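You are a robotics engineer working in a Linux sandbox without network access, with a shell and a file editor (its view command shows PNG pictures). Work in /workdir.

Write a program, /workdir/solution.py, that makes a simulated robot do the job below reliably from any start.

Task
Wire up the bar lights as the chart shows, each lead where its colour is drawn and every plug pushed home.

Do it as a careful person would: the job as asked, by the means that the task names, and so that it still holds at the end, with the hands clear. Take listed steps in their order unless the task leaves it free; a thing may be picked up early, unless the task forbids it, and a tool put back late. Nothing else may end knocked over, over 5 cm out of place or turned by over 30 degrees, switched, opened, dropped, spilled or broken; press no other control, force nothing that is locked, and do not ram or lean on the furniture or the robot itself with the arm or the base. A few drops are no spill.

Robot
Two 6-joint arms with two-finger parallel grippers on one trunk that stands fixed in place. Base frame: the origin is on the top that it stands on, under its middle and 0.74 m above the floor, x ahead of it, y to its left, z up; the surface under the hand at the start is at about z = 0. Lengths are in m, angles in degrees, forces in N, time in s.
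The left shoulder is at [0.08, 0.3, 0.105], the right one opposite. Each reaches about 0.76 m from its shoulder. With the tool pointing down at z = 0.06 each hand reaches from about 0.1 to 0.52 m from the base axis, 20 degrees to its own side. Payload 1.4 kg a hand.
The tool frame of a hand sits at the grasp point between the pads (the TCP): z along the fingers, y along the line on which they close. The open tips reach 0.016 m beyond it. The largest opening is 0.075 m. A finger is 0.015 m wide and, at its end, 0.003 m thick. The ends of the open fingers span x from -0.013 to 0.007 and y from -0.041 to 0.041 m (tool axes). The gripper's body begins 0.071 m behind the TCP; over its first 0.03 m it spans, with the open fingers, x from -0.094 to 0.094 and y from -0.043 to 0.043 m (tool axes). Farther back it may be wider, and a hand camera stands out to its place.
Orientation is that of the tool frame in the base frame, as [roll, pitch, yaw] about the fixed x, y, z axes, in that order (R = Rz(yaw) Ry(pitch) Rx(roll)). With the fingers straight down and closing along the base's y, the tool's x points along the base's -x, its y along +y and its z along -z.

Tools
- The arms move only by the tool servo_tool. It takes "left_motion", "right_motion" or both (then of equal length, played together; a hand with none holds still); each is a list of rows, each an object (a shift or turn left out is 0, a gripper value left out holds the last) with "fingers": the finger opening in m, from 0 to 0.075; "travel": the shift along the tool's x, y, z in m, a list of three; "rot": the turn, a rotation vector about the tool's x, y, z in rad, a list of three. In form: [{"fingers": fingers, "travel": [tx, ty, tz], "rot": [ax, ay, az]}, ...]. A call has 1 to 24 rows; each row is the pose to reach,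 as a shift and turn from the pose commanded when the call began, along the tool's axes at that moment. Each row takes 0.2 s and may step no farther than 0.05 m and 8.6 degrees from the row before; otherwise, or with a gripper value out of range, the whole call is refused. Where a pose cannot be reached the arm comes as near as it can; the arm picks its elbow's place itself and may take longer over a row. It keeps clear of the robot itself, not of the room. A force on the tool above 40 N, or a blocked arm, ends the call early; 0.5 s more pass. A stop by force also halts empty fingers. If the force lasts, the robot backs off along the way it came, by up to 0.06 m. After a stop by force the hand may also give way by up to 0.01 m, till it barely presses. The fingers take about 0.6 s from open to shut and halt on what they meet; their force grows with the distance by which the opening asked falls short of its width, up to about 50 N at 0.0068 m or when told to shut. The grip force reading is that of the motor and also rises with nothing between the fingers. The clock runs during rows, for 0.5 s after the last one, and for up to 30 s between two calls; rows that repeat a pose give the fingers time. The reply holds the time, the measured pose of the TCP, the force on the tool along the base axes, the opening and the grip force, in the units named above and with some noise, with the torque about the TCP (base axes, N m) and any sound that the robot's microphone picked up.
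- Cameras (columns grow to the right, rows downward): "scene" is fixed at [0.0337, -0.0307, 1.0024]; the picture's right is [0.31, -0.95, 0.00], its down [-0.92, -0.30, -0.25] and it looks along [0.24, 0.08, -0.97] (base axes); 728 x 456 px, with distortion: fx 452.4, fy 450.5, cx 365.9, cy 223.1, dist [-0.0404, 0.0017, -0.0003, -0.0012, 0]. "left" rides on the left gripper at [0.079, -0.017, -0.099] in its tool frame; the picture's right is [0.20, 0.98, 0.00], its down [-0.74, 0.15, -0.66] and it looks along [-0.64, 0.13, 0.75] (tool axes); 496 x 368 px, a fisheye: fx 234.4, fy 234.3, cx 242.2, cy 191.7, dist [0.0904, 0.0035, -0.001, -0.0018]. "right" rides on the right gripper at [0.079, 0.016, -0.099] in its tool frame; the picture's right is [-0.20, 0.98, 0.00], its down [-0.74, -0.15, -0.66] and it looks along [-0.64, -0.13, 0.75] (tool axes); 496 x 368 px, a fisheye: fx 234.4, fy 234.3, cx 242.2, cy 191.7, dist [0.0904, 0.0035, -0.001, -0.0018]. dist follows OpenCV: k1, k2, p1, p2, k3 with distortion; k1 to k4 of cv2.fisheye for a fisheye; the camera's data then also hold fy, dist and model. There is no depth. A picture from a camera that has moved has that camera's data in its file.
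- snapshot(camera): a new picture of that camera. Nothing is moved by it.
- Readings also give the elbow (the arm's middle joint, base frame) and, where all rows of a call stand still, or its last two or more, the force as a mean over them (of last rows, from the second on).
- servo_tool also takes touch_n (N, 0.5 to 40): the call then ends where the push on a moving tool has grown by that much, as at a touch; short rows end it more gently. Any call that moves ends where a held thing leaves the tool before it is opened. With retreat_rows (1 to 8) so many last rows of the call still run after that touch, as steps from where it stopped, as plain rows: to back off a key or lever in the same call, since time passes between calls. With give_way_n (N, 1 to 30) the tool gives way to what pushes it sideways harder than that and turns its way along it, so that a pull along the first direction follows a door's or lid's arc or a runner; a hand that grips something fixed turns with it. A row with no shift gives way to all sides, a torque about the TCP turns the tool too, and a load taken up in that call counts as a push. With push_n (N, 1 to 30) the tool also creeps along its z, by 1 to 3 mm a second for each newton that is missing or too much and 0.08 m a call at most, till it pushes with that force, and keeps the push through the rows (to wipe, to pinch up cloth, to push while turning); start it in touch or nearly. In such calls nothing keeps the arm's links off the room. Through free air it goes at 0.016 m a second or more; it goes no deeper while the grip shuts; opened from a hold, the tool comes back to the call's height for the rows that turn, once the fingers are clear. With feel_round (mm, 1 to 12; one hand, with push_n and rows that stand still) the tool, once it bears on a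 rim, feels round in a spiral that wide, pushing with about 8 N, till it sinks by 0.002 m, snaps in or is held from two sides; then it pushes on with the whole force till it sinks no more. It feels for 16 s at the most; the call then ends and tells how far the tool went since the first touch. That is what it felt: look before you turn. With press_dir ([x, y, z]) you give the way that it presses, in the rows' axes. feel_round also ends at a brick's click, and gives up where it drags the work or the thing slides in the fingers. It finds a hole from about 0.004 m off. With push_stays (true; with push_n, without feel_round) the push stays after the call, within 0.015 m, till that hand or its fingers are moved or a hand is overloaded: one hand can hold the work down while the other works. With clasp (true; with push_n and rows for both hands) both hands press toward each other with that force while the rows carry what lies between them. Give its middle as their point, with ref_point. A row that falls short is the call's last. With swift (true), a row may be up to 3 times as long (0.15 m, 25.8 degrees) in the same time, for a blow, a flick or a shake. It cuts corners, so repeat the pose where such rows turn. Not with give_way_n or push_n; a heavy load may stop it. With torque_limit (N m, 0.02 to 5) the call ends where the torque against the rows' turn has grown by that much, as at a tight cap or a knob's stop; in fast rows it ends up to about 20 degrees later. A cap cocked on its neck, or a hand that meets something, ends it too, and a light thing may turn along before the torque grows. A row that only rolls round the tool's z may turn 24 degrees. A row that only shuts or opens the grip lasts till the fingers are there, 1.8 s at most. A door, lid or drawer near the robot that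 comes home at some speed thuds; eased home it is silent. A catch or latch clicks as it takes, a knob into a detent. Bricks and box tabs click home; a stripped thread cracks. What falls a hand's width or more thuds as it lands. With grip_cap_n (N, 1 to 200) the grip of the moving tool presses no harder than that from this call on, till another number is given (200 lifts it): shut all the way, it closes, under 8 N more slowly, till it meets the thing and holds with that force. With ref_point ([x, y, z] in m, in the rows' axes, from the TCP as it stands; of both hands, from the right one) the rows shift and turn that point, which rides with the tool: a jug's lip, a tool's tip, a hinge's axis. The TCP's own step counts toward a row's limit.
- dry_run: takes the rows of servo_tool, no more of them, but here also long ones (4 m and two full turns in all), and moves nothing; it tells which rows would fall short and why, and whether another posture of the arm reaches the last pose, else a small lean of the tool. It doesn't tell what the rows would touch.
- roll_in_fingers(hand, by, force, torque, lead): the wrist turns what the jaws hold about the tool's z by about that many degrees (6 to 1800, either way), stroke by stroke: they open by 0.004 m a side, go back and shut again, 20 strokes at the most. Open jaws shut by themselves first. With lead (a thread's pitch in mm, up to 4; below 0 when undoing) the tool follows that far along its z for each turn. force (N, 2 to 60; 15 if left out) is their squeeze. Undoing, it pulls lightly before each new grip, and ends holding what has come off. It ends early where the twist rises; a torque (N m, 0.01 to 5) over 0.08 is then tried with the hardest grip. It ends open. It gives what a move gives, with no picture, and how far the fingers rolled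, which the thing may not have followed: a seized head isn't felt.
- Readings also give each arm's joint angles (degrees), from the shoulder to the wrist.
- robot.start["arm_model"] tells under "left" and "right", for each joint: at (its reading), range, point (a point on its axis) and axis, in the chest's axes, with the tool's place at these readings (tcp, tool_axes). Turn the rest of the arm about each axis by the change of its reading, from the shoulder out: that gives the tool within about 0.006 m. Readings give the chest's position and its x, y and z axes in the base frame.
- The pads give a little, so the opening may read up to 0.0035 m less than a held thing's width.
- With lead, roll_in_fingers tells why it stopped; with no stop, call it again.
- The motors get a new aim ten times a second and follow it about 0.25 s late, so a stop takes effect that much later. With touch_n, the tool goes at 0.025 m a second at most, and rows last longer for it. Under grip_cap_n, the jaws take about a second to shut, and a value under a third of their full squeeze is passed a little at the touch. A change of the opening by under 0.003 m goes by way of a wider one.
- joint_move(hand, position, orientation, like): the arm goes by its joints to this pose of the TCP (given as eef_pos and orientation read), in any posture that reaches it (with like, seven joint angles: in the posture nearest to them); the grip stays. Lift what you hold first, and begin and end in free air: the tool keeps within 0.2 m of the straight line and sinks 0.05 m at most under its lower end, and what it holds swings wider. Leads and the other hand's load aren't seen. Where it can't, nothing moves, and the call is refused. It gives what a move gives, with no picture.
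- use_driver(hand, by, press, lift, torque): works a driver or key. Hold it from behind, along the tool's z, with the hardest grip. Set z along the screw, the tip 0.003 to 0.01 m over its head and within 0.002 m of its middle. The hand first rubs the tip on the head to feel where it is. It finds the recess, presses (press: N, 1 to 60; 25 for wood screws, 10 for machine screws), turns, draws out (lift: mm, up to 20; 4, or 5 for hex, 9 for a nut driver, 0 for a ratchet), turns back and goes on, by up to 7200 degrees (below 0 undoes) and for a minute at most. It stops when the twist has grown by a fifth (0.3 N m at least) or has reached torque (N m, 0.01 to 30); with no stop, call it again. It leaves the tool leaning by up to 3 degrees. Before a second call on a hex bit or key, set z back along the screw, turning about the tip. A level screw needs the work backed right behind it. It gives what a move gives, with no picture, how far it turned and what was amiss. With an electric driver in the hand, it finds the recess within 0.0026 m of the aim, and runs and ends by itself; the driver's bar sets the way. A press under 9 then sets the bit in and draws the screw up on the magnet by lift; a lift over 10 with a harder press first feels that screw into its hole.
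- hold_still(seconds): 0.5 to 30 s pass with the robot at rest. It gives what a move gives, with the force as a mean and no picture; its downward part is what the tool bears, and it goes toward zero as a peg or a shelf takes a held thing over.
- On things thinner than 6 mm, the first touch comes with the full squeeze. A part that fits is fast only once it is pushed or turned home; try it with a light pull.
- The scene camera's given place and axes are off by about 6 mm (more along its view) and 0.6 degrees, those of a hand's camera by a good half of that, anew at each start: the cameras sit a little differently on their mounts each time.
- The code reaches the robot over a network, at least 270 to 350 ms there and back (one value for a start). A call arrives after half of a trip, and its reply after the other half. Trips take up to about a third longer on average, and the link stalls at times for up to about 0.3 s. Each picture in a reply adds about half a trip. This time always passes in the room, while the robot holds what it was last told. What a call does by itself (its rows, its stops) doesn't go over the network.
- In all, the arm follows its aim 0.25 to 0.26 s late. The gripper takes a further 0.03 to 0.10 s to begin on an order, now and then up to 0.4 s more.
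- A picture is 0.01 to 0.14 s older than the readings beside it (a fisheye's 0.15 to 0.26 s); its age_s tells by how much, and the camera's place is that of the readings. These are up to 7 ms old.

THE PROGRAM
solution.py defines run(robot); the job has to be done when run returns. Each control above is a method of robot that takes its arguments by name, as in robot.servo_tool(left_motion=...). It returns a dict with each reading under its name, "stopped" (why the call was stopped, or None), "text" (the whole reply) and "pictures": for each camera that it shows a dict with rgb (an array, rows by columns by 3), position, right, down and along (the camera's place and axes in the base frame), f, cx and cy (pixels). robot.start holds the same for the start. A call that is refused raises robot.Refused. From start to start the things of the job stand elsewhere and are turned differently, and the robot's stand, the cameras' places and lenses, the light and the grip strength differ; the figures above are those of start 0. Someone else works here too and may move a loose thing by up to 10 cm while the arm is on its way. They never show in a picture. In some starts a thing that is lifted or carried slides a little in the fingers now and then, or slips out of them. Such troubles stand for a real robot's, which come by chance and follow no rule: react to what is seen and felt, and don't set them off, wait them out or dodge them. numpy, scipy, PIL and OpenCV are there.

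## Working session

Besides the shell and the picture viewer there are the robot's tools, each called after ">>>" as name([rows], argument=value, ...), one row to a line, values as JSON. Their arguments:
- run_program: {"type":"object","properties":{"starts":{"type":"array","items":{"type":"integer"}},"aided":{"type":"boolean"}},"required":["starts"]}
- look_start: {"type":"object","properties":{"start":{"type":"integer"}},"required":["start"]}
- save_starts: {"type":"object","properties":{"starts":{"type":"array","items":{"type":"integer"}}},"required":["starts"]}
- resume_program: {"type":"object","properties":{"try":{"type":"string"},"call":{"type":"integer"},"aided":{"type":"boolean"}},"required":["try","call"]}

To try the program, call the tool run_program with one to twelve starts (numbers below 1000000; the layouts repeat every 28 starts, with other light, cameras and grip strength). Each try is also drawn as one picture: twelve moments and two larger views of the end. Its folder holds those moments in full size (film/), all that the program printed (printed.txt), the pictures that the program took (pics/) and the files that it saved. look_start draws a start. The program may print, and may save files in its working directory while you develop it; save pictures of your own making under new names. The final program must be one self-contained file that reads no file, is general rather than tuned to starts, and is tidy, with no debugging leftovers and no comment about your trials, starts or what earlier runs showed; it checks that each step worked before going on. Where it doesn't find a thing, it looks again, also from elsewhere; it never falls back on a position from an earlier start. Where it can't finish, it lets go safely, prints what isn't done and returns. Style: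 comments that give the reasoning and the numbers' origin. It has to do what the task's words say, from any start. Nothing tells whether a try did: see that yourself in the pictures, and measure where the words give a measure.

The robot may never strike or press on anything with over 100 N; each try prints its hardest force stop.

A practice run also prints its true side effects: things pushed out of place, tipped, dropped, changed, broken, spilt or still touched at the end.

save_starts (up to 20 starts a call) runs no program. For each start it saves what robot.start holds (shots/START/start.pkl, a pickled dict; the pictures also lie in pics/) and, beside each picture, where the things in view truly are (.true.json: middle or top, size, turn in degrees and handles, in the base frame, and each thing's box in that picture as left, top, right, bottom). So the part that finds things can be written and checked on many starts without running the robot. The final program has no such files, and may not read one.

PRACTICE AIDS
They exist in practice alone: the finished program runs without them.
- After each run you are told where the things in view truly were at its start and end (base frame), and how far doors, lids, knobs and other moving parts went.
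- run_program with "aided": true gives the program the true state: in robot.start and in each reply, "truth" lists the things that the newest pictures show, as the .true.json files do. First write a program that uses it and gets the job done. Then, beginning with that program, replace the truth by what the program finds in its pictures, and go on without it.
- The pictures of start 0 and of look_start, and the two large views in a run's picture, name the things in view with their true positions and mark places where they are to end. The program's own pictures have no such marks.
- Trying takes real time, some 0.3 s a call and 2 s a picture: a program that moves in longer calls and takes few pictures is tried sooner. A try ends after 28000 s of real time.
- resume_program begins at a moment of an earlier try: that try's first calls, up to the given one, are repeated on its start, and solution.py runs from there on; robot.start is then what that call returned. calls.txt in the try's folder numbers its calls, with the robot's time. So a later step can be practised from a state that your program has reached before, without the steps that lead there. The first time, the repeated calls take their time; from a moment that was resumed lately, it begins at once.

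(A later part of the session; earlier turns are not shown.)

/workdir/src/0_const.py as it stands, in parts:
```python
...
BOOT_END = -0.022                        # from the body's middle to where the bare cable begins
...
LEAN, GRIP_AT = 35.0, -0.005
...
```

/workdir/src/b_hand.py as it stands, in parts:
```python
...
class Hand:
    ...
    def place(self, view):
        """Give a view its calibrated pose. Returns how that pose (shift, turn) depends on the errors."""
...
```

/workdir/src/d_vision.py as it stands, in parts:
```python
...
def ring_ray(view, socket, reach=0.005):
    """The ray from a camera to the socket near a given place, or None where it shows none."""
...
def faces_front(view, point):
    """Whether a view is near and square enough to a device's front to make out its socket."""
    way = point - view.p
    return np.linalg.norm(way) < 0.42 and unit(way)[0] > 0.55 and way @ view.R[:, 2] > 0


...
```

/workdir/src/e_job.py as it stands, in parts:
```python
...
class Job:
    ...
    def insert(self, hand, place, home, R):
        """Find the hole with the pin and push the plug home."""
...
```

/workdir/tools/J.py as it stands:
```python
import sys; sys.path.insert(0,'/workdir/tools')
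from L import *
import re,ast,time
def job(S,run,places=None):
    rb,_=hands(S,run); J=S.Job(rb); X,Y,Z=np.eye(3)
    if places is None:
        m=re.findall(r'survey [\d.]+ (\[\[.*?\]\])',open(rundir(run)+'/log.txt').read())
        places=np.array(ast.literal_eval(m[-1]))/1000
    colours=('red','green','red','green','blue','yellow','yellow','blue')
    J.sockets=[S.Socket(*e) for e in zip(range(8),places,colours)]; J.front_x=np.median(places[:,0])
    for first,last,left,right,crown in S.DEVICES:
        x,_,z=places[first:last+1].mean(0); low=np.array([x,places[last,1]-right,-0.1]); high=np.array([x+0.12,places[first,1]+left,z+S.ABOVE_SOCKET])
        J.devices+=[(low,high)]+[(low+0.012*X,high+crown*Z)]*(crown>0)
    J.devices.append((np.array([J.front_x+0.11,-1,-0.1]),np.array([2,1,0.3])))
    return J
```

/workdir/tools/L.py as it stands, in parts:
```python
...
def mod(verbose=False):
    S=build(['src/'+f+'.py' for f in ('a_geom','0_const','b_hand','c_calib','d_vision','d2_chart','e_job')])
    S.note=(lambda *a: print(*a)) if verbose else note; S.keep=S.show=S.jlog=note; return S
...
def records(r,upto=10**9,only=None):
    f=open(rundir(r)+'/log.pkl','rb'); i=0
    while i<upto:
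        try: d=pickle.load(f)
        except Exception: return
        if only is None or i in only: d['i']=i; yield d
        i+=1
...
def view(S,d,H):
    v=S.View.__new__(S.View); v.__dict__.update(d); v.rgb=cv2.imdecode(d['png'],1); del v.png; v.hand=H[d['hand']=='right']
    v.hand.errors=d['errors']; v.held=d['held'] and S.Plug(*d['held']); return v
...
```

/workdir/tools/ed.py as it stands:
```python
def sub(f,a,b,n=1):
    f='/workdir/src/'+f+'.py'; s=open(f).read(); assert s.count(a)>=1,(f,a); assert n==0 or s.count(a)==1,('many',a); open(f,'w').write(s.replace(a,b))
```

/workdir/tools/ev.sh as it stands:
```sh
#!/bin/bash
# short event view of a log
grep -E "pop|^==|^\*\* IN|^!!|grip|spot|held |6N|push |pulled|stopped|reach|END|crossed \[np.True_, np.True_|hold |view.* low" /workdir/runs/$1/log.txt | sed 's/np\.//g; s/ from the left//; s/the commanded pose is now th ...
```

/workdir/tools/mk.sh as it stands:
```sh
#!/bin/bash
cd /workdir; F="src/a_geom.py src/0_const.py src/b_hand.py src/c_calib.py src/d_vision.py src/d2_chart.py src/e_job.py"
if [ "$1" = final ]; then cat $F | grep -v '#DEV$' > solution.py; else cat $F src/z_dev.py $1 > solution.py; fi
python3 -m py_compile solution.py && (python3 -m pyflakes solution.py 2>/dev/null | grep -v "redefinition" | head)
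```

```bash
cd /workdir && grep "^survey.*None" runs/0[12]*/log.txt | cut -c1-80; cat > /tmp/sv.py <<'E'
import sys; sys.path.insert(0,'/workdir/tools')
from J import *
S=mod()
for run in sys.argv[1:]:
    J=job(S,run); D=[d for d in records(run,60)]
    last={d['hand']:d['errors'] for d in D if d['tag']!='survey'}
    V=[]
    for d in D[:18]:
        v=view(S,d,J.hands); 
        if d['hand'] in last: v.hand.errors=last[d['hand']]
        v.hand.place(v); V.append(v)
    for s in J.sockets:
        print(run,s.number,(s.place*1000).round(),[(i,S.ring_ray(v,s.place,0.007) is not None) for i,v in enumerate(V) if S.faces_front(v,s.place)])
E
python3 /tmp/sv.py 025_start151 024_start135 | sed 's/True/Y/g; s/False/-/g'
```

```text
runs/015_start11/log.txt:survey 0.858 None None
runs/016_start11/log.txt:survey 0.878 None None
runs/017_start11/log.txt:survey 0.864 None None
runs/017_start7/log.txt:survey 0.87 None None
runs/019_start11/log.txt:survey 0.883 None None
runs/020_start119/log.txt:survey 0.864 None None
runs/024_start135/log.txt:survey 0.865 None None
runs/025_start151/log.txt:survey 0.847 None None
025_start151 0 [450. 391.  38.] [(0, Y), (8, -)]
025_start151 1 [448. 276.  40.] [(0, Y), (2, Y), (5, -), (6, -), (7, -), (8, Y), (13, Y)]
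025_start151 2 [449. 158.  39.] [(0, Y), (1, -), (2, Y), (3, Y), (4, Y), (5, Y), (6, Y), (7, Y), (8, Y), (11, Y), (12, Y), (13, Y)]
025_start151 3 [450. 106.  39.] [(0, Y), (1, -), (2, Y), (3, Y), (4, Y), (5, Y), (6, Y), (7, -), (8, Y), (11, Y), (12, Y), (13, Y), (14, Y), (15, -)]
025_start151 4 [449.  54.  40.] [(0, Y), (1, -), (2, Y), (3, Y), (4, -), (5, -), (6, Y), (7, -), (8, -), (10, -), (11, Y), (12, Y), (13, Y), (14, Y), (15, -), (16, Y)]
025_start151 5 [449.   2.  39.] [(1, -), (2, Y), (3, Y), (4, -), (5, -), (6, -), (7, Y), (10, -), (11, Y), (12, Y), (13, -), (14, -), (15, -), (16, Y)]
025_start151 6 [ 449. -125.   39.] [(2, Y), (3, Y), (4, Y), (6, -), (9, Y), (10, -), (11, Y), (12, Y), (13, Y), (14, Y), (15, Y), (16, -), (17, Y)]
025_start151 7 [ 449. -250.   40.] [(2, -), (4, Y), (9, Y), (10, -), (11, Y), (14, -), (15, -), (16, -), (17, -)]
024_start135 0 [448. 387.  40.] [(0, Y), (5, -), (8, -)]
024_start135 1 [448. 273.  41.] [(0, Y), (2, Y), (5, -), (6, -), (7, -), (8, Y), (11, Y), (13, Y)]
024_start135 2 [448. 157.  41.] [(0, Y), (1, -), (2, Y), (3, Y), (4, Y), (5, Y), (6, Y), (7, Y), (8, Y), (11, Y), (12, Y), (13, Y)]
024_start135 3 [448. 105.  41.] [(0, Y), (1, -), (2, Y), (3, Y), (4, Y), (5, Y), (6, Y), (7, -), (8, Y), (10, -), (11, Y), (12, Y), (13, Y), (14, Y), (15, -)]
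024_start135 4 [448.  54.  41.] [(0, Y), (1, -), (2, Y), (3, Y), (4, Y), (5, Y), (6, Y), (7, -), (8, -), (10, -), (11, Y), (12, Y), (13, Y), (14, Y), (15, -), (16, Y)]
024_start135 5 [449.   2.  40.] [(1, -), (2, Y), (3, Y), (4, -), (5, -), (6, -), (7, Y), (10, -), (11, Y), (12, Y), (13, -), (14, -), (15, -), (16, Y)]
024_start135 6 [ 448. -125.   40.] [(2, Y), (3, Y), (4, Y), (5, Y), (6, -), (9, Y), (10, -), (11, Y), (12, Y), (13, Y), (14, Y), (15, Y), (16, -), (17, Y)]
024_start135 7 [ 447. -249.   41.] [(2, Y), (4, Y), (9, Y), (10, -), (11, Y), (14, -), (15, -), (16, -), (17, -)]
```

```bash
cd /workdir && PYTHONPATH=tools python3 - <<'E'
from ed import sub
sub('e_job','''          (0.22, 0.08, 0.13, 0, 0, 0), (0.33, 0.17, 0.13, 0, 0, 0), (0.38, 0.30, 0.10, 0, 30, 0))
''','''          (0.22, 0.08, 0.13, 0, 0, 0), (0.33, 0.17, 0.13, 0, 0, 0), (0.38, 0.30, 0.10, 0, 30, 0),
          (0.34, 0.38, 0.13, 0, 30, 0))
''')
E
rm -rf runs/*/pics; tools/mk.sh
```

```text
(no output)
```

>>> run_program(starts=[162,157,149,141,147,159], aided=true)

```text
start 162: the program ran to its end; ended at 553 s after 335 calls; force stops 0; side effects: none; picture: runs/027_start162/film.png
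truly, at the start (base frame, m): red lead middle [0.36, -0.259, 0.002]; red plug middle [0.335, -0.108, 0.007], turned 15.0 degrees; red plug middle [0.381, -0.107, 0.007], turned 164.0 degrees; green lead middle [0.261, 0.152, 0.002]; green plug middle [0.302, 0.002, 0.007], turned -169.0 degrees; green plug middle [0.344, 0.02, 0.007], turned 29.0 degrees; yellow lead middle [0.378, 0.302, 0.002]; yellow plug middle [0.403, 0.179, 0.007], turned 147.0 degrees; yellow plug middle [0.447, 0.163, 0.007], turned -8.0 degrees; blue lead middle [0.26, -0.104, 0.002]; blue plug middle [0.177, 0.025, 0.007], turned -163.0 degrees; blue plug middle [0.218, 0.044, 0.007], turned 31.0 degrees; wiring chart middle [0.688, 0.083, 0.133], turned -91.0 degrees
truly, at the end (base frame, m): red lead middle [0.34, 0.153, 0.021]; red plug middle [0.436, 0.34, 0.04], turned -94.0 degrees; red plug middle [0.435, 0.108, 0.039], turned 85.0 degrees; green lead middle [0.291, 0.144, 0.012]; green plug middle [0.438, 0.056, 0.04], turned 108.0 degrees; green plug middle [0.437, 0.225, 0.04], turned 98.0 degrees; yellow lead middle [0.357, -0.052, 0.032]; yellow plug middle [0.436, -0.175, 0.04], turned 89.0 degrees; yellow plug middle [0.435, -0.047, 0.04], turned 77.0 degrees; blue lead middle [0.306, -0.148, 0.019]; blue plug middle [0.436, 0.004, 0.04], turned -84.0 degrees; blue plug middle [0.436, -0.3, 0.04], turned 76.0 degrees; rinser star middle [0.28, -0.86, 0.008], turned -78.0 degrees

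start 157: the program ran to its end; ended at 481 s after 289 calls; force stops 0; side effects: none; picture: runs/027_start157/film.png
truly, at the start (base frame, m): red lead middle [0.309, -0.217, 0.002]; red plug middle [0.349, -0.069, 0.007], turned 133.0 degrees; red plug middle [0.391, -0.087, 0.007], turned -15.0 degrees; green lead middle [0.323, 0.328, 0.002]; green plug middle [0.221, 0.208, 0.007], turned 129.0 degrees; green plug middle [0.262, 0.186, 0.007], turned 146.0 degrees; yellow lead middle [0.363, 0.297, 0.004]; yellow plug middle [0.32, 0.15, 0.006], turned 165.0 degrees; yellow plug middle [0.366, 0.143, 0.006], turned 175.0 degrees; blue lead middle [0.355, -0.287, 0.004]; blue plug middle [0.242, -0.178, 0.007], turned -28.0 degrees; blue plug middle [0.272, -0.164, 0.007], turned -99.0 degrees; wiring chart middle [0.68, 0.084, 0.133], turned -91.0 degrees
truly, at the end (base frame, m): red lead middle [0.296, 0.211, 0.017]; red plug middle [0.435, 0.34, 0.039], turned 78.0 degrees; red plug middle [0.435, 0.108, 0.04], turned -29.0 degrees; green lead middle [0.296, 0.171, 0.014]; green plug middle [0.438, 0.056, 0.039], turned -99.0 degrees; green plug middle [0.438, 0.225, 0.04], turned 105.0 degrees; yellow lead middle [0.29, -0.097, 0.013]; yellow plug middle [0.436, -0.175, 0.04], turned 90.0 degrees; yellow plug middle [0.436, -0.048, 0.04], turned -148.0 degrees; blue lead middle [0.328, -0.147, 0.02]; blue plug middle [0.436, -0.3, 0.04], turned 80.0 degrees; blue plug middle [0.435, 0.004, 0.039], turned 30.0 degrees; rinser star middle [0.28, -0.86, 0.008], turned -78.0 degrees

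start 149: the program ran to its end; ended at 690 s after 396 calls; force stops 0; side effects: none; picture: runs/027_start149/film.png
truly, at the start (base frame, m): red lead middle [0.367, -0.239, 0.002]; red plug middle [0.413, -0.094, 0.007], turned 65.0 degrees; red plug middle [0.455, -0.112, 0.007], turned -20.0 degrees; green lead middle [0.311, 0.148, 0.002]; green plug middle [0.31, 0.002, 0.007], turned 34.0 degrees; green plug middle [0.356, -0.005, 0.007], turned 0.0 degrees; yellow lead middle [0.325, 0.328, 0.002]; yellow plug middle [0.332, 0.174, 0.007], turned 116.0 degrees; yellow plug middle [0.377, 0.183, 0.007], turned 158.0 degrees; blue lead middle [0.28, -0.106, 0.002]; blue plug middle [0.19, 0.018, 0.007], turned -171.0 degrees; blue plug middle [0.231, 0.039, 0.007], turned 38.0 degrees; wiring chart middle [0.681, 0.012, 0.133], turned -87.0 degrees
truly, at the end (base frame, m): red lead middle [0.323, 0.218, 0.019]; red plug middle [0.435, 0.34, 0.039], turned 61.0 degrees; red plug middle [0.436, 0.108, 0.039], turned 84.0 degrees; green lead middle [0.29, 0.148, 0.014]; green plug middle [0.438, 0.056, 0.04], turned 108.0 degrees; green plug middle [0.438, 0.225, 0.04], turned -107.0 degrees; yellow lead middle [0.389, -0.185, 0.027]; yellow plug middle [0.435, -0.175, 0.039], turned -19.0 degrees; yellow plug middle [0.435, -0.048, 0.039], turned -123.0 degrees; blue lead middle [0.307, -0.149, 0.014]; blue plug middle [0.436, 0.004, 0.039], turned 68.0 degrees; blue plug middle [0.436, -0.3, 0.04], turned -62.0 degrees; rinser star middle [0.28, -0.86, 0.008], turned -78.0 degrees
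Trying again: the plug slipped out of the fingers.
Trying again: the fingers didn't close on the plug alone.

start 141: the program ran to its end; ended at 598 s after 368 calls; force stops 0; side effects: none; picture: runs/027_start141/film.png
truly, at the start (base frame, m): red lead middle [0.381, -0.338, 0.002]; red plug middle [0.395, -0.209, 0.007], turned 172.0 degrees; red plug middle [0.438, -0.194, 0.007], turned 37.0 degrees; green lead middle [0.34, 0.149, 0.002]; green plug middle [0.237, 0.031, 0.007], turned 139.0 degrees; green plug middle [0.274, 0.01, 0.007], turned -5.0 degrees; yellow lead middle [0.328, 0.079, 0.006]; yellow plug middle [0.278, -0.058, 0.007], turned -41.0 degrees; yellow plug middle [0.294, -0.074, 0.007], turned -16.0 degrees; blue lead middle [0.189, -0.283, 0.002]; blue plug middle [0.201, -0.13, 0.007], turned 159.0 degrees; blue plug middle [0.246, -0.14, 0.007], turned -6.0 degrees; wiring chart middle [0.675, -0.17, 0.133], turned -84.0 degrees
truly, at the end (base frame, m): red lead middle [0.326, 0.126, 0.019]; red plug middle [0.435, 0.008, 0.039], turned 80.0 degrees; red plug middle [0.436, 0.24, 0.039], turned -22.0 degrees; green lead middle [0.291, 0.044, 0.015]; green plug middle [0.438, -0.044, 0.039], turned 122.0 degrees; green plug middle [0.438, 0.125, 0.04], turned 104.0 degrees; yellow lead middle [0.31, -0.26, 0.022]; yellow plug middle [0.435, -0.275, 0.039], turned -85.0 degrees; yellow plug middle [0.436, -0.148, 0.04], turned -82.0 degrees; blue lead middle [0.306, -0.246, 0.018]; blue plug middle [0.435, -0.096, 0.039], turned -81.0 degrees; blue plug middle [0.436, -0.4, 0.04], turned 82.0 degrees

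start 147: the program ran to its end; ended at 566 s after 356 calls; force stops 0; side effects: none; picture: runs/027_start147/film.png
truly, at the start (base frame, m): red lead middle [0.304, -0.135, 0.002]; red plug middle [0.333, 0.016, 0.007], turned -10.0 degrees; red plug middle [0.377, 0.001, 0.007], turned 148.0 degrees; green lead middle [0.189, 0.305, 0.002]; green plug middle [0.239, 0.157, 0.007], turned -165.0 degrees; green plug middle [0.28, 0.178, 0.007], turned 32.0 degrees; yellow lead middle [0.39, 0.293, 0.002]; yellow plug middle [0.355, 0.152, 0.007], turned 146.0 degrees; yellow plug middle [0.398, 0.136, 0.007], turned 108.0 degrees; blue lead middle [0.191, -0.101, 0.002]; blue plug middle [0.218, 0.051, 0.007], turned 153.0 degrees; blue plug middle [0.262, 0.036, 0.007], turned -12.0 degrees; wiring chart middle [0.68, 0.049, 0.133], turned -92.0 degrees
truly, at the end (base frame, m): red lead middle [0.296, 0.273, 0.017]; red plug middle [0.435, 0.39, 0.039], turned -75.0 degrees; red plug middle [0.435, 0.158, 0.04], turned 84.0 degrees; green lead middle [0.291, 0.201, 0.014]; green plug middle [0.438, 0.106, 0.04], turned -122.0 degrees; green plug middle [0.438, 0.275, 0.04], turned 100.0 degrees; yellow lead middle [0.296, -0.076, 0.018]; yellow plug middle [0.436, 0.002, 0.039], turned 130.0 degrees; yellow plug middle [0.436, -0.125, 0.04], turned 92.0 degrees; blue lead middle [0.307, -0.098, 0.018]; blue plug middle [0.436, 0.054, 0.04], turned -7.0 degrees; blue plug middle [0.436, -0.25, 0.04], turned 87.0 degrees; rinser star middle [0.28, -0.81, 0.008], turned -78.0 degrees

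start 159: the program ran to its end; ended at 659 s after 386 calls; force stops 0; side effects: none; picture: runs/027_start159/film.png
truly, at the start (base frame, m): red lead middle [0.377, -0.197, 0.002]; red plug middle [0.354, -0.053, 0.007], turned 167.0 degrees; red plug middle [0.399, -0.042, 0.007], turned 77.0 degrees; green lead middle [0.245, 0.182, 0.002]; green plug middle [0.285, 0.031, 0.007], turned -169.0 degrees; green plug middle [0.328, 0.049, 0.007], turned 28.0 degrees; yellow lead middle [0.37, 0.302, 0.002]; yellow plug middle [0.401, 0.172, 0.007], turned 171.0 degrees; yellow plug middle [0.42, 0.156, 0.007], turned -20.0 degrees; blue lead middle [0.183, -0.137, 0.002]; blue plug middle [0.169, 0.016, 0.007], turned 169.0 degrees; blue plug middle [0.215, 0.013, 0.007], turned 4.0 degrees; wiring chart middle [0.69, 0.011, 0.133], turned -89.0 degrees
truly, at the end (base frame, m): red lead middle [0.357, 0.159, 0.022]; red plug middle [0.435, 0.107, 0.04], turned 88.0 degrees; red plug middle [0.436, 0.34, 0.04], turned 91.0 degrees; green lead middle [0.29, 0.145, 0.015]; green plug middle [0.437, 0.056, 0.039], turned 102.0 degrees; green plug middle [0.438, 0.225, 0.04], turned -123.0 degrees; yellow lead middle [0.36, -0.062, 0.03]; yellow plug middle [0.436, -0.175, 0.04], turned -93.0 degrees; yellow plug middle [0.436, -0.048, 0.04], turned 101.0 degrees; blue lead middle [0.306, -0.149, 0.019]; blue plug middle [0.436, 0.004, 0.039], turned -76.0 degrees; blue plug middle [0.436, -0.3, 0.039], turned 79.0 degrees; rinser star middle [0.28, -0.86, 0.008], turned -78.0 degrees
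Trying again: the plug slipped out of the fingers.
Trying again: the plug isn't where it was.
Trying again: the plug slipped out of the fingers.
```

```bash
cd /workdir; for s in 162 149 159; do echo; echo $s; tools/ev.sh 027_start$s 150 | grep -v "push 17.*True\|6N\|held True\|IN socket.*True"; done; grep -c "^survey" runs/027*/log.txt; grep "push again\|taut\|would meet\|out of reach" runs/027*/log.txt | cut -c1-200
```

```text
162
== socket 6 (yellow) try 0 plug [0.444 0.162 0.006] -108.163 
 grip left [-0.005, 6.0, 24.0, 0.0, 0.021] 1.54 trace 1 cov [] dip 0 v22 | hold [-2.3 0. 0.5] 6.245 table -0.955 gap 11.6
 grip left [-0.005, 35.0, 0.0, 0.0, 0.03] 0.0 trace 21 cov [] dip 0 v29 | hold [-0.574 0. -0.024] 34.688 table 0.642 gap 11.1
 spot [0.329 0.16 0.006] -105.0 -105.639 0.29
== socket 7 (yellow) try 0 plug [0.427 0.172 0.006] -4.091 
 grip left [-0.005, 35.0, 0.0, 0.0, 0.03] 0.0 trace 17 cov [] dip 0 v35 | hold [1.7 0. 0. ] 34.855 table -1.109 gap 11.4
 held False [1.7 0. 0. ] 34.855
== socket 2 (green) try 0 plug [0.343 0.021 0.006] -66.179 
 grip left [-0.005, 35.0, 0.0, 0.0, 0.03] 0.0 trace 15 cov [] dip 0 v42 | hold [ 1.123 0. -0.049] 34.854 table -0.06 gap 11.3
 push 17 [3.2 1.9 0.6] [ 3.9 -0.5 2.2] False [-0.016 0.763 -0.301]
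 push 22 [-0.492 0.907 0.332] [ 3.4 -0.5 -1.2] True [-0.466 -0.277 0.046]
== socket 4 (green) try 0 plug [ 0.299 -0.005 0.006] -52.476 
 grip left [-0.005, 35.0, 0.0, 0.0, 0.03] 0.0 trace 14 cov [] dip 0 v48 | hold [ 0.485 0. -0.115] 35.019 table 1.078 gap 11.1
== socket 3 (red) try 0 plug [ 0.38 -0.109 0.006] 91.923 
 grip right [-0.008, 35.0, -12.0, 18.0, 0.021] 4.08 trace 15 cov [-60] dip 0 v57 | hold [ 1.9 0. -2.8] 39.014 table 0.747 gap 11.5
 crossed [True_, True_] 0.01
 held False [ 1.9 0. -2.8] 39.014
== socket 1 (red) try 0 plug [ 0.334 -0.104 0.006] 90.842 
 grip right [-0.005, 35.0, 0.0, 0.0, 0.03] 1.0 trace 14 cov [] dip 0 v64 | hold [1.4 0. 2.8] 35.121 table 0.57 gap 11.4
 grip left [-0.038, 20.0, 0.0, 0.0, 0.03] 2.16 trace 19 cov [] dip 0 v64 | hold [31.2 0. 12.5] 19.76 table 1.8 gap 1.7
 grip left [-0.005, 35.0, 0.0, 0.0, 0.03] 0.0 trace 14 cov [] dip 0 v75 | hold [ 0.888 0. -0. ] 34.671 table 1.485 gap 11.3
 spot [ 0.289 -0.02 0.006] 0.0 0.56 0.25
 held False [ 0.888 0. -0. ] 34.671
== socket 8 (blue) try 0 plug [0.218 0.045 0.006] 105.29 
 grip right [-0.005, 35.0, 0.0, 0.0, 0.03] 0.02 trace 13 cov [] dip 0 v83 | hold [ 0.269 0. -0.074] 35.083 table 1.825 gap 11.8
== socket 5 (blue) try 0 plug [0.173 0.03 0.006] 106.708 
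 grip right [-0.005, 35.0, 0.0, 0.0, 0.03] 0.0 trace 8 cov [] dip 0 v89 | hold [ 1.7 0. -0.1] 35.1 table 2.238 gap 11.6
 held False [ 1.7 0. -0.1] 35.1
== inspect
END real 720.751 cpu 68.321 MB 615

149
== socket 3 (red) try 0 plug [ 0.453 -0.114 0.006] 67.981 
 grip right [-0.09, 20.0, 0.0, 0.0, 0.03] 2.0 trace 46 cov [] dip 0 v | hold [82.3 0. 25.9] 19.448 table -0.85 gap 1.3
!! SETBACK the plug slipped out of the fingers
== socket 3 (red) try 1 plug [ 0.431 -0.188 0.006] 83.953 
!! SETBACK the fingers didn't close on the plug alone
== socket 3 (red) try 2 plug [ 0.431 -0.187 0.006] 85.353 
 grip right [-0.054, 35.0, 0.0, 0.0, 0.03] 1.85 trace 13 cov [] dip 0 v | hold [49.9 0. 0.4] 34.745 table -0.898 gap 1.0
 crossed [True_, True_] 0.06
!! snagged yellow
 grip right [-0.005, 35.0, 0.0, 0.0, 0.03] 0.0 trace 13 cov [] dip 0 v36 | hold [-0.5 0. 2.1] 35.203 table -0.03 gap 11.6
 spot [ 0.33 -0.3 0.006] 60.0 60.894 0.96
== socket 1 (red) try 0 plug [ 0.398 -0.121 0.006] 73.814 
 grip left [-0.038, 20.0, 0.0, 0.0, 0.03] 1.81 trace 17 cov [] dip 0 v36 | hold [30.8 0. 11.7] 19.362 table -0.616 gap 2.2
 crossed [True_, True_] 0.05
 grip left [-0.005, 35.0, 0.0, 0.0, 0.03] 0.03 trace 15 cov [] dip 0 v51 | hold [-1.056 0. -0.051] 35.032 table 1.124 gap 11.7
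 spot [ 0.33 -0.06 0.006] -45.0 -45.244 0.35
== socket 6 (yellow) try 0 plug [0.376 0.182 0.006] -75.65 
 grip left [-0.005, 35.0, 0.0, 0.0, 0.03] 0.0 trace 14 cov [] dip 0 v57 | hold [ 1.039 0. -0.076] 35.128 table 1.286 gap 11.4
== socket 7 (yellow) try 0 plug [0.331 0.169 0.006] -78.069 
 grip left [-0.142, 20.0, 0.0, 180.0, 0.03] 3.32 trace 46 cov [-40] dip 0 v57 | hold [-142.1 0. -35.4] -160.095 table 0.992 gap 2.2
 crossed [True_, True_] 0.03
 grip right [-0.005, 35.0, 0.0, 18.0, 0.03] 2.27 trace 16 cov [] dip -7 v71 | hold [0.783 0. 0.005] 34.902 table 1.758 gap 11.6
 spot [0.23 0.12 0.006] 135.0 143.933 0.47
 crossed [True_, True_] 0.04
 held False [0.783 0. 0.005] 34.902
 push 17 [ 5.1 -2.1 8.2] [-1.7 -1.3 -2. ] False [0.294 1.048 0.662]
 push 22 [ 1.8 -1.2 7.8] [2. 1.4 1. ] True [0.724 0.162 0.149]
== socket 2 (green) try 0 plug [ 0.359 -0.03 0.006] -84.928 
 grip left [-0.005, 35.0, 0.0, 0.0, 0.03] 0.02 trace 15 cov [] dip 0 v79 | hold [ 1.9 0. -0.1] 35.016 table 0.347 gap 11.4
 push 17 [ 2.1 1.5 -0.9] [ 0.9 -0.7 0.9] False [-0.083 0.223 -0.228]
 push 22 [ 0.097 1.489 -1.182] [-3.8 1.2 -1.3] True [-0.317 0.027 -0.311]
== socket 4 (green) try 0 plug [ 0.305 -0.003 0.006] -98.886 
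 grip left [-0.005, 35.0, 0.0, 0.0, 0.03] 0.0 trace 14 cov [] dip 0 v86 | hold [-0.101 0. -0.124] 35.164 table 2.345 gap 11.5
== socket 8 (blue) try 0 plug [0.225 0.043 0.006] 117.457 
 grip right [-0.005, 35.0, 0.0, 0.0, 0.03] 0.02 trace 15 cov [] dip 0 v92 | hold [-0.965 0. -0.152] 35.429 table 3.398 gap 11.3
== socket 5 (blue) try 0 plug [0.183 0.028 0.006] 117.774 
 grip right [-0.005, 35.0, 0.0, 0.0, 0.03] 0.0 trace 3 cov [] dip 0 v98 | hold [ 0.313 0. -0.174] 35.447 table 3.655 gap 11.6
== inspect
== push again socket 1 (red) 0.002
 push 17 [ 1.6 0.6 -1.1] [-2.7 -0.5 1.2] False [0.053 0.121 0.036]
 push 22 [ 1.6 -0. -1.6] [-0.9 0.3 1.1] False [ 0.136 -0.08 0.194]
== push again socket 3 (red) 0.003
 push 17 [ 3.2 -1.3 0.5] [-2.1 -0.9 -0.1] False [-0.018 0.316 -0.157]
 push 22 [ 3.2 -0.4 0.3] [-1.1 0.2 0.4] False [-0.101 0.313 -0.112]
END real 787.767 cpu 87.803 MB 732

159
== socket 3 (red) try 0 plug [ 0.354 -0.054 0.006] 103.899 
 grip right [-0.005, 35.0, 0.0, 0.0, 0.03] 0.0 trace 15 cov [] dip 0 v22 | hold [ 0.339 0. -0.1 ] 35.142 table 2.534 gap 11.5
 held False [ 0.339 0. -0.1 ] 35.142
== socket 1 (red) try 0 plug [ 0.421 -0.039 0.006] 32.747 
 grip left [-0.005, 35.0, -12.0, 0.0, 0.03] 0.11 trace 27 cov [] dip 0 v29 | hold [ 0.7 0. -2.2] 35.09 table 1.736 gap 11.2
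 held False [ 0.7 0. -2.2] 35.09
== socket 6 (yellow) try 0 plug [0.42 0.153 0.006] -106.005 
 grip left [-0.038, 35.0, 12.0, 0.0, 0.021] 2.02 trace 19 cov [] dip 0 v29 | hold [33.1 0. -2.3] 34.827 table -0.787 gap 0.9
!! SETBACK the plug slipped out of the fingers
== socket 6 (yellow) try 1 plug [0.401 0.182 0.006] -93.211 
 grip left [-0.005, 35.0, 0.0, 18.0, 0.021] 0.55 trace 15 cov [] dip 0 v40 | hold [ 0.488 0. -0.002] 34.949 table 0.975 gap 11.0
== socket 7 (yellow) try 0 plug [0.407 0.126 0.006] -13.649 
 grip left [-0.09, 6.0, 0.0, 0.0, 0.021] 2.58 trace 46 cov [] dip 0 v40 | hold [69.7 0. 45.3] 5.87 table 2.329 gap 2.0
 crossed [True_, True_] 0.03
 spot [0.328 0.24 0.006] 60.0 67.265 0.34
!! SETBACK the plug isn't where it was
== socket 7 (yellow) try 2 plug [0.428 0.085 0.006] -44.88 
 grip left [-0.142, 20.0, 0.0, 0.0, 0.021] 2.81 trace 46 cov [-30, -78, -112, -118, -124] dip 0 v40 | hold [130.1 0. 35. ] 20.453 table 2.0 gap 1.9
 crossed [True_, True_] 0.09
!! SETBACK the plug slipped out of the fingers
== socket 7 (yellow) try 3 plug [0.345 0.058 0.006] -54.442 
 grip left [-0.005, 35.0, 0.0, 0.0, 0.03] 0.0 trace 46 cov [] dip 0 v57 | hold [0.7 0. 2.3] 34.948 table 3.134 gap 11.6
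!! taut
 grip left [-0.005, 35.0, -12.0, -18.0, 0.021] 1.51 trace 22 cov [] dip 0 v67 | hold [ 1.2 0. -1.8] 31.228 table 1.196 gap 11.5
 spot [0.328 0. 0.006] -45.0 -47.581 0.2
== socket 2 (green) try 0 plug [0.293 0.074 0.006] -42.957 
 grip left [-0.005, 35.0, 0.0, 0.0, 0.03] 0.13 trace 14 cov [] dip 0 v74 | hold [-0.351 0. -0.135] 35.327 table 4.37 gap 11.3
 push 17 [2. 0.1 1.5] [ 0.9 -0.5 3.2] False [ 0.159 0.574 -0.225]
 push 22 [-0.314 0.955 1.027] [-2.1 0.1 -1. ] True [-0.289 0.06 -0.39 ]
== socket 4 (green) try 0 plug [0.267 0.056 0.006] -38.698 
 grip left [-0.005, 35.0, 0.0, 0.0, 0.03] 0.0 trace 14 cov [] dip 0 v80 | hold [-0.016 0. -0.119] 35.265 table 5.164 gap 11.4
 push 17 [ 0.8 -0.3 2.4] [-1.9 1.1 -1.2] False [ 0.191 -0.022 0.134]
 push 22 [-0.2 1.4 2.5] [-2.8 2.3 -0.5] False [-0.288 -0.239 -0.023]
 push 17 [-1.7 -0.4 1.8] [ 4.7 -4.9 0.9] False [-0.127 -0.035 0.293]
 push 22 [-2. 1.2 1.9] [-1.4 3.2 -3. ] True [-0.532 -0.444 0.201]
== socket 8 (blue) try 0 plug [0.218 0.004 0.006] 85.365 
 grip right [-0.005, 35.0, 0.0, 0.0, 0.03] 0.01 trace 17 cov [] dip 0 v86 | hold [ 0.502 0. -0.161] 35.285 table 6.085 gap 11.8
== socket 5 (blue) try 0 plug [0.16 0.031 0.006] 84.175 
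 grip right [-0.005, 35.0, 0.0, 0.0, 0.03] 0.01 trace 12 cov [] dip 0 v93 | hold [ 0.119 0. -0.601] 35.304 table 6.8 gap 11.4
== inspect
== push again socket 1 (red) 0.002
 push 17 [ 2. -0.4 -0.9] [2. 0.5 0.4] False [-0.081 0.299 -0.014]
 push 22 [ 1.9 0.3 -0.8] [-0.2 0.3 -0.7] False [0.079 0.305 0.003]
== push again socket 6 (yellow) 0.002
 push 17 [ 0.3 -0.8 1.8] [ 2.1 0.6 -1.3] False [-0.043 -0.181 0.195]
 push 22 [-0.2 -0.1 1.5] [2.4 2.7 1.2] False [ 0.116 -0.184 0.11 ]
END real 850.306 cpu 93.411 MB 638
runs/027_start141/log.txt:1
runs/027_start147/log.txt:1
runs/027_start149/log.txt:1
runs/027_start157/log.txt:1
runs/027_start159/log.txt:1
runs/027_start162/log.txt:1
runs/027_start141/log.txt:== push again socket 1 from the left (red) 0.002
runs/027_start149/log.txt:== push again socket 1 from the left (red) 0.002
runs/027_start149/log.txt:== push again socket 3 from the left (red) 0.003
runs/027_start159/log.txt:!! taut
runs/027_start159/log.txt:== push again socket 1 from the left (red) 0.002
runs/027_start159/log.txt:== push again socket 6 from the left (yellow) 0.002
```

View /workdir/runs/027_start149/film.png

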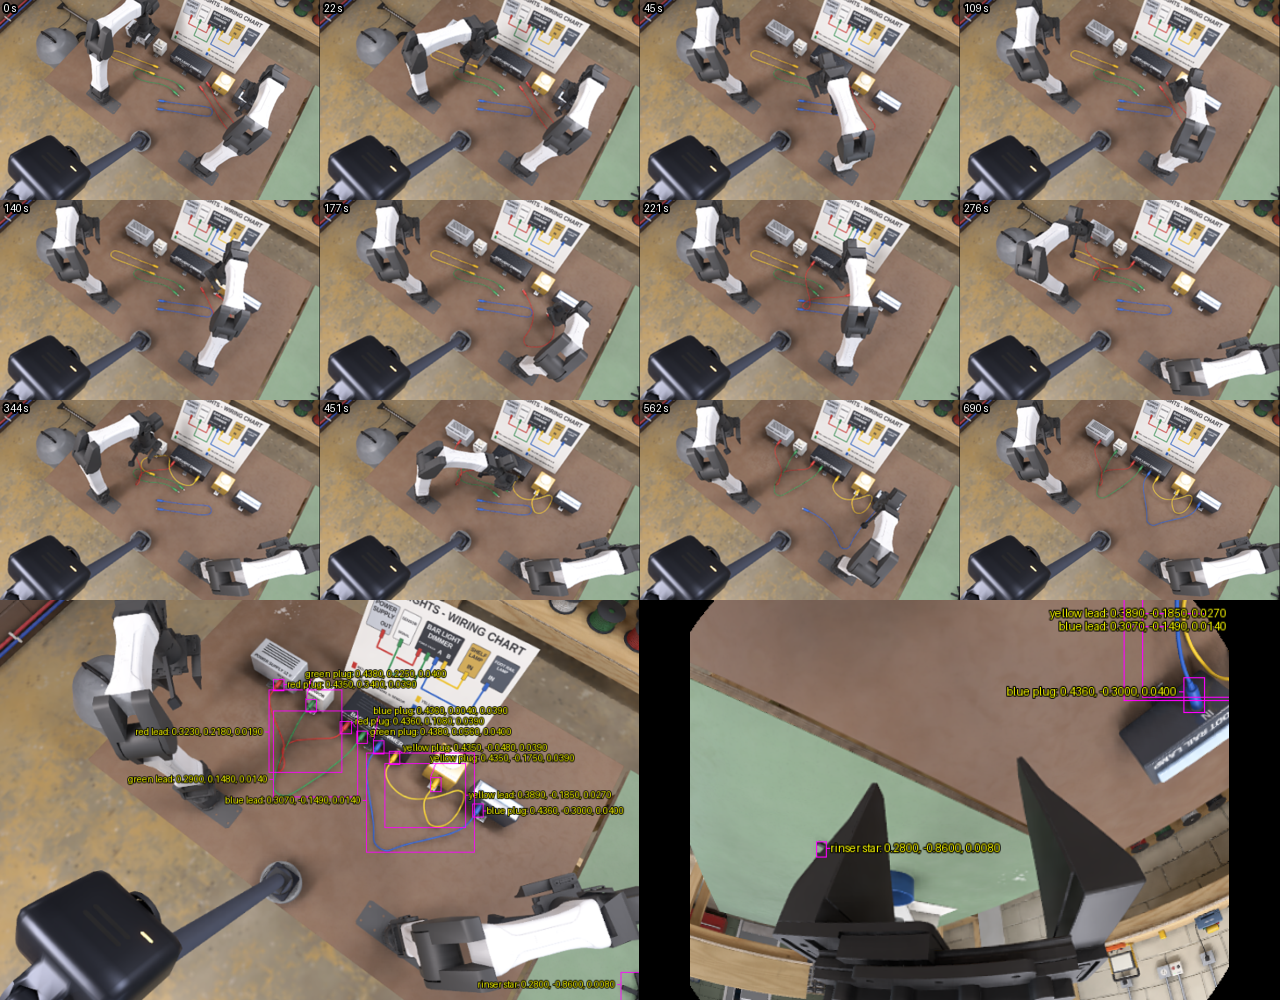

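```bash
cd /workdir && python3 - <<'E'
import re,glob,ast,collections
rows=[]
for f in sorted(glob.glob('runs/019*/log.txt')+glob.glob('runs/02*/log.txt')):
    L=open(f).read().split('\n'); style=None
    for i,l in enumerate(L):
        m=re.match(r'  grip \w+ (\[.*?\])',l)
        if m: style=ast.literal_eval(m.group(1))
        if l.startswith('  shut') and style and not any('push again' in x for x in L[max(0,i-4):i]):
            gap=float(l.split('gap=')[1])*1000
            out='ok'
            for x in L[i+1:i+60]:
                if 'SETBACK' in x: out=x[11:45]; break
                if x.startswith('  laid') or x.startswith('** IN') : break
            tip=[x for x in L[i-3:i] if x.startswith('   tip')]
            rows.append((style,gap,out,f[5:17],tip[0][6:] if tip else ''))
cab=[r for r in rows if r[0][0]<-0.02]
print(len(rows),len(cab),collections.Counter(r[2] for r in rows if r[0][0]>-0.02))
for r in sorted(cab,key=lambda r:(r[0][1],r[1])): print(r[0],round(r[1],1),r[2],r[3],r[4])
E
```

```text
457 86 Counter({'ok': 367, "the fingers didn't close on the pl": 2, 'a plug was pulled out of its socke': 2})
[-0.054, 6.0, 0.0, 0.0, 0.03] 1.6 the plug slipped out of the finger 020_start122  [ 248.  -202.    -0.8] off [-1.1 -1.6 -0.8]
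[-0.038, 6.0, 0.0, -18.0, 0.03] 1.9 ok 019_start11/  [362.5   3.2   1.2] off [-0.518  1.021  0.   ]
[-0.038, 6.0, 0.0, 0.0, 0.03] 2.0 ok 019_start10/  [ 230.6 -245.4   -0.1] off [-0.846 -0.347 -0.853]
[-0.114, 6.0, 0.0, 0.0, 0.03] 2.0 ok 019_start12/  [313.3 303.2   1.2] off [-1.7 -0.2 -0.6]
[-0.054, 6.0, 12.0, 0.0, 0.03] 2.0 ok 020_start122  [ 238.6 -212.     3.3] off [-1.351  0.023 -1.422]
[-0.09, 6.0, 0.0, 0.0, 0.021] 2.0 ok 027_start159  [341.6  89.6   2.5] off [ 0.6 -0.7  2.2]
[-0.054, 6.0, 0.0, 0.0, 0.03] 2.1 ok 020_start122  [ 319.4 -172.2   -0.9] off [-1.5 -0.2 -1.9]
[-0.142, 6.0, -12.0, 0.0, 0.021] 2.3 ok 019_start12/  [313.4 337.4   3.5] off [ 0.3 -1.5  0.7]
[-0.114, 6.0, 0.0, 0.0, 0.03] 2.4 ok 019_start10/  [ 322.8 -236.6   -0.8] off [-1.8 -0.4 -1.4]
[-0.142, 6.0, -12.0, 0.0, 0.03] 2.8 ok 027_start147  [169.1 298.1   5.4] off [ 1.4 -0.1  1.7]
[-0.09, 6.0, -12.0, 0.0, 0.021] 2.9 ok 020_start121  [328.1 258.2   4.4] off [ 1.5 -1.4  0.9]
[-0.038, 20.0, -12.0, 0.0, 0.03] 0.0 the fingers didn't close on the pl 027_start149  [ 418.3 -233.5    2.4] off [-4.4 -0.1 -4.2]
[-0.142, 20.0, 0.0, 162.0, 0.021] 0.2 the fingers didn't close on the pl 021_start130  [331.3  70.1   4. ] off [ 3.3 -3.6  1.7]
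[-0.09, 20.0, 0.0, 0.0, 0.03] 0.7 the fingers didn't close on the pl 024_start138  [281.3  -3.1   1.2] off [-0.286  0.22   0.034]
[-0.09, 20.0, 0.0, 0.0, 0.03] 1.0 ok 025_start142  [259.3 192.6   2.8] off [-0.584 -0.389  0.414]
[-0.038, 20.0, 0.0, 0.0, 0.03] 1.0 ok 025_start151  [374.6 148.9   0.1] off [-0.568  1.127 -0.799]
[-0.142, 20.0, 0.0, 0.0, 0.021] 1.1 ok 024_start138  [ 349.8 -191.5    0.8] off [4.  1.4 1.8]
[-0.07, 20.0, 0.0, 0.0, 0.03] 1.2 ok 019_start19/  [267.8 -17.    4. ] off [-0.6  0.2  4. ]
[-0.09, 20.0, 0.0, 0.0, 0.03] 1.2 ok 021_start129  [348.8 174.8   3. ] off [ 0.614 -0.475  1.035]
[-0.09, 20.0, 0.0, 0.0, 0.03] 1.3 the plug slipped out of the finger 027_start149  [ 400.9 -194.1   -0.4] off [-1.153 -1.411 -1.361]
[-0.07, 20.0, 0.0, 0.0, 0.021] 1.4 ok 019_start6/l  [260.3  81.4   2. ] off [-1.8  2.3 -1.3]
[-0.09, 20.0, 0.0, 0.0, 0.03] 1.4 ok 024_start135  [ 321.  -138.6    1. ] off [-0.278 -0.279 -0.964]
[-0.142, 20.0, 0.0, 0.0, 0.03] 1.4 ok 024_start137  [ 245.9 -100.1    1.5] off [ 0.088 -1.011  1.474]
[-0.142, 20.0, 0.0, 18.0, 0.021] 1.5 ok 021_start127  [208.6 173.8   1.9] off [0.063 0.004 1.163]
[-0.07, 20.0, 0.0, 0.0, 0.03] 1.6 ok 019_start10/  [ 264.  -205.3   -0.4] off [-1.9 -1.  -1.3]
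[-0.038, 20.0, 0.0, 0.0, 0.03] 1.6 ok 024_start138  [322.4 259.9   0.6] off [-0.322  0.372 -0.563]
[-0.054, 20.0, 0.0, 0.0, 0.03] 1.6 ok 024_start138  [221.8 123.5   4.3] off [-1.7  0.6  3.4]
[-0.114, 20.0, 0.0, 0.0, 0.03] 1.6 ok 026_start132  [373.9 204.3  -0.7] off [-0.804  0.727 -0.849]
[-0.114, 20.0, 0.0, -18.0, 0.021] 1.7 ok 020_start119  [229.7  50.5  -0.1] off [-0.4 -2.2 -0.6]
[-0.038, 20.0, 0.0, 0.0, 0.03] 1.7 ok 027_start162  [291.7 -42.8   0.6] off [-2.2  0.7 -4.2]
[-0.054, 20.0, 0.0, 0.0, 0.03] 1.8 ok 019_start12/  [301.8  16.9   2.2] off [-0.402 -0.824 -0.341]
[-0.054, 20.0, 0.0, 0.0, 0.03] 1.8 ok 020_start112  [265.7 160.5   2.4] off [-0.172  0.039  0.649]
[-0.114, 20.0, 0.0, 0.0, 0.03] 1.8 ok 021_start127  [ 320.6 -141.6    0. ] off [-0.069  0.177  0.046]
[-0.07, 20.0, 0.0, 0.0, 0.021] 1.8 ok 021_start127  [254.6  86.1  -0.9] off [-0.077 -0.602  0.914]
[-0.038, 20.0, 0.0, 0.0, 0.03] 1.8 ok 024_start135  [ 287.8 -104.4    1.8] off [-1.189  0.644 -1.013]
[-0.07, 20.0, -12.0, 0.0, 0.03] 1.8 ok 025_start145  [ 294.1 -138.     5. ] off [-1.125 -0.67   0.033]
[-0.038, 20.0, 0.0, 0.0, 0.03] 1.8 ok 027_start147  [289.7  40.5   0.8] off [-1.179 -0.128  0.001]
[-0.038, 20.0, 0.0, 0.0, 0.03] 1.9 ok 021_start127  [232.4 109.4   2.1] off [-0.386 -0.325  1.461]
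[-0.07, 20.0, 0.0, 180.0, 0.03] 1.9 ok 021_start128  [319.3  89.    0. ] off [-0.98   0.416 -0.634]
[-0.054, 20.0, 0.0, 0.0, 0.03] 1.9 ok 024_start133  [ 316.3 -169.7    1.6] off [-0.614 -0.941  0.884]
[-0.07, 20.0, 0.0, 0.0, 0.03] 1.9 ok 024_start135  [ 236.1 -134.4    2.4] off [-0.726  0.274  0.892]
[-0.142, 20.0, 0.0, 0.0, 0.021] 1.9 ok 024_start137  [227.8 -63.5   2.1] off [-0.611 -1.005 -0.005]
[-0.09, 20.0, 0.0, 180.0, 0.021] 1.9 ok 024_start137  [312.8 -56.6  -0.3] off [-1.2  2.  -5.1]
[-0.142, 20.0, 0.0, 0.0, 0.03] 1.9 ok 024_start138  [294.2 135.7   3.4] off [0.5 0.3 3.4]
[-0.142, 20.0, 0.0, 0.0, 0.021] 1.9 the plug slipped out of the finger 027_start159  [296.1 116.5   3.7] off [ 0.2 -0.3  3.7]
[-0.114, 20.0, 0.0, 0.0, 0.03] 2.0 ok 020_start115  [269.7 280.3   1.2] off [-2.1  0.6 -1.3]
[-0.07, 20.0, -12.0, 0.0, 0.03] 2.0 ok 020_start121  [ 415.8 -176.6    3.2] off [-0.108 -1.204 -0.063]
[-0.07, 20.0, 0.0, 0.0, 0.03] 2.0 ok 021_start127  [242.6  38.6   2. ] off [-1.9  1.6 -2.7]
[-0.038, 20.0, 0.0, 0.0, 0.03] 2.0 ok 021_start128  [331.9 105.6   0.2] off [-0.6  0.4 -1.8]
[-0.054, 20.0, 0.0, 0.0, 0.03] 2.0 ok 021_start129  [ 331.6 -157.1    2.2] off [-0.885  0.488  0.408]
[-0.07, 20.0, 0.0, 0.0, 0.03] 2.0 ok 024_start132  [294.2 -12.2   0.7] off [-0.451 -0.691 -1.282]
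[-0.054, 20.0, 0.0, 0.0, 0.021] 2.0 ok 024_start138  [273.8 195.1   1.5] off [-3.7  1.5 -3.3]
[-0.114, 20.0, 0.0, 0.0, 0.021] 2.1 ok 024_start135  [ 328.8 -113.6    1.3] off [-0.5  1.7 -0.5]
[-0.054, 20.0, 0.0, 0.0, 0.03] 2.1 ok 025_start139  [265.4 -71.3   3.3] off [-0.223 -0.166  1.102]
[-0.054, 20.0, 0.0, 0.0, 0.03] 2.1 ok 027_start147  [262.8 239.2   0.9] off [-0.518  0.995  0.513]
[-0.054, 20.0, 0.0, 0.0, 0.03] 2.2 the plug slipped out of the finger 019_start12/  [318.6 147.6   1.4] off [-0.915  0.237 -0.495]
[-0.038, 20.0, 0.0, 0.0, 0.03] 2.2 ok 021_start126  [304.8 -89.9  -0.9] off [-2.   2.8 -3. ]
[-0.038, 20.0, 0.0, 0.0, 0.03] 2.2 ok 021_start126  [ 242.2 -151.9    0.2] off [-0.013  0.759  1.373]
[-0.114, 20.0, 0.0, 18.0, 0.03] 2.2 ok 021_start127  [215.2 129.1  -0.9] off [-0.731 -1.46  -1.431]
[-0.038, 20.0, 0.0, 0.0, 0.03] 2.2 ok 021_start130  [250.8 163.9   3. ] off [ 0.611 -0.551  1.205]
[-0.038, 20.0, 0.0, 0.0, 0.03] 2.2 ok 024_start138  [345.  285.    0.2] off [-1.083  0.557 -0.744]
[-0.038, 20.0, 12.0, 18.0, 0.021] 2.2 ok 024_start138  [198.6 239.5   5. ] off [-2.9 -0.1 -1.9]
[-0.038, 20.0, 0.0, 0.0, 0.03] 2.2 ok 027_start149  [ 369.4 -115.7   -0.2] off [-1.012  0.471  0.19 ]
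[-0.142, 20.0, 0.0, 180.0, 0.03] 2.2 ok 027_start149  [375.2 264.8   1.1] off [-1.9 -0.6  0.4]
[-0.142, 20.0, -12.0, 0.0, 0.03] 2.3 ok 020_start112  [188.9 264.8   6.7] off [0.8 0.2 3. ]
[-0.054, 20.0, 0.0, 0.0, 0.03] 2.3 ok 024_start133  [296.9 -56.    2.3] off [-1.5 -1.3  2.7]
[-0.038, 20.0, 0.0, 0.0, 0.03] 2.4 ok 019_start12/  [321.4 -28.4   1.5] off [-0.666 -0.897  1.147]
[-0.054, 20.0, 0.0, 0.0, 0.03] 2.4 ok 021_start125  [265.9 -90.3   2.2] off [-0.848 -0.595  0.421]
[-0.054, 20.0, 0.0, 180.0, 0.021] 2.4 ok 021_start130  [238.6 133.2   3.1] off [-0.975 -0.023  0.446]
[-0.038, 20.0, 0.0, 0.0, 0.03] 2.4 ok 024_start137  [ 219.5 -105.1    1.8] off [-1.2 -1.8 -0.9]
[-0.038, 20.0, 0.0, 0.0, 0.03] 2.5 ok 021_start130  [303.7   4.6   1.3] off [-0.764 -0.205  0.361]
[-0.038, 20.0, 0.0, 0.0, 0.03] 2.5 ok 025_start142  [311.6 159.7   1.8] off [-1.181 -0.556 -0.031]
[-0.038, 20.0, 0.0, 0.0, 0.03] 2.6 ok 020_start112  [232.8 -93.9   2.8] off [0.203 0.534 1.434]
[-0.038, 20.0, 0.0, 0.0, 0.03] 2.6 ok 020_start121  [304.   52.5   2.4] off [-1.2  1.5 -0.6]
[-0.038, 20.0, 0.0, 0.0, 0.03] 2.6 ok 024_start132  [290.7 186.6   1.1] off [-0.522  0.513  0.026]
[-0.038, 20.0, 0.0, 0.0, 0.021] 2.7 ok 019_start6/l  [259.3   2.8   2.1] off [-0.961 -0.262 -0.762]
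[-0.054, 20.0, 0.0, 18.0, 0.03] 2.7 ok 024_start138  [290.3  77.3   1.3] off [-1.5  1.5 -1.8]
[-0.038, 20.0, 0.0, 0.0, 0.021] 2.8 ok 025_start151  [296.7 -79.1   2.5] off [-0.049 -0.901  0.865]
[-0.07, 20.0, 0.0, 0.0, 0.03] 3.0 ok 024_start138  [245.7 -58.9   2.8] off [-0.01  -0.892  1.051]
[-0.07, 20.0, 0.0, 180.0, 0.03] 3.1 ok 021_start128  [360.  -65.8   2.8] off [ 0.678  1.427 -1.098]
[-0.09, 35.0, 0.0, 0.0, 0.03] 0.0 the fingers didn't close on the pl 026_start132  [411.1 182.3  -1. ] off [-2.5 -0.  -1.3]
[-0.038, 35.0, 12.0, 0.0, 0.021] 0.9 the plug slipped out of the finger 027_start159  [424.4 193.8   3.2] off [-1.6 -0.7 -0.9]
[-0.07, 35.0, 0.0, 0.0, 0.03] 1.0 ok 019_start19/  [406.2 182.4   1.1] off [-0.998 -0.348  1.205]
[-0.054, 35.0, 0.0, 0.0, 0.03] 1.0 ok 027_start149  [ 412.7 -246.2   -0.6] off [-2.4 -0.2 -2.7]
[-0.038, 35.0, 12.0, 0.0, 0.03] 1.2 the plug slipped out of the finger 024_start132  [424.2 172.    2.5] off [-2.9 -1.  -1.8]
[-0.09, 35.0, -12.0, 0.0, 0.03] 1.4 ok 020_start119  [377.2 -29.8   3. ] off [-1.8 -1.3 -2.4]
```

```bash
cd /workdir && PYTHONPATH=tools python3 - <<'E'
from ed import sub
sub('e_job','''        cost = ((not plain) + (roll / 40) ** 2 + 0.4 * (skew % 180 != 0) + 0.4 * (skew > 90)
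                + 0.15 * (gap < 0.03) + 0.15 * (at != GRIP_AT) + (0.4 - 5 * at) * (at < BOOT_END)
                + 0.002 * abs(lean - 20) * (not plain))
''','''        cost = ((not plain) + (roll / 40) ** 2 + 0.4 * (skew % 180 != 0) + 0.4 * (skew > 90)
                + 0.15 * (gap < 0.03) + 0.15 * (at != GRIP_AT) + 0.002 * abs(lean - 20) * (not plain))
        if at < BOOT_END:                # at the full lean, only the pads' corners reach a cable
            cost += 0.4 - 5 * at + 0.5 * (lean == LEAN)
''')
E
rm -rf runs/*/pics; tools/mk.sh; cp -r src old/src_028
```

```text
(no output)
```

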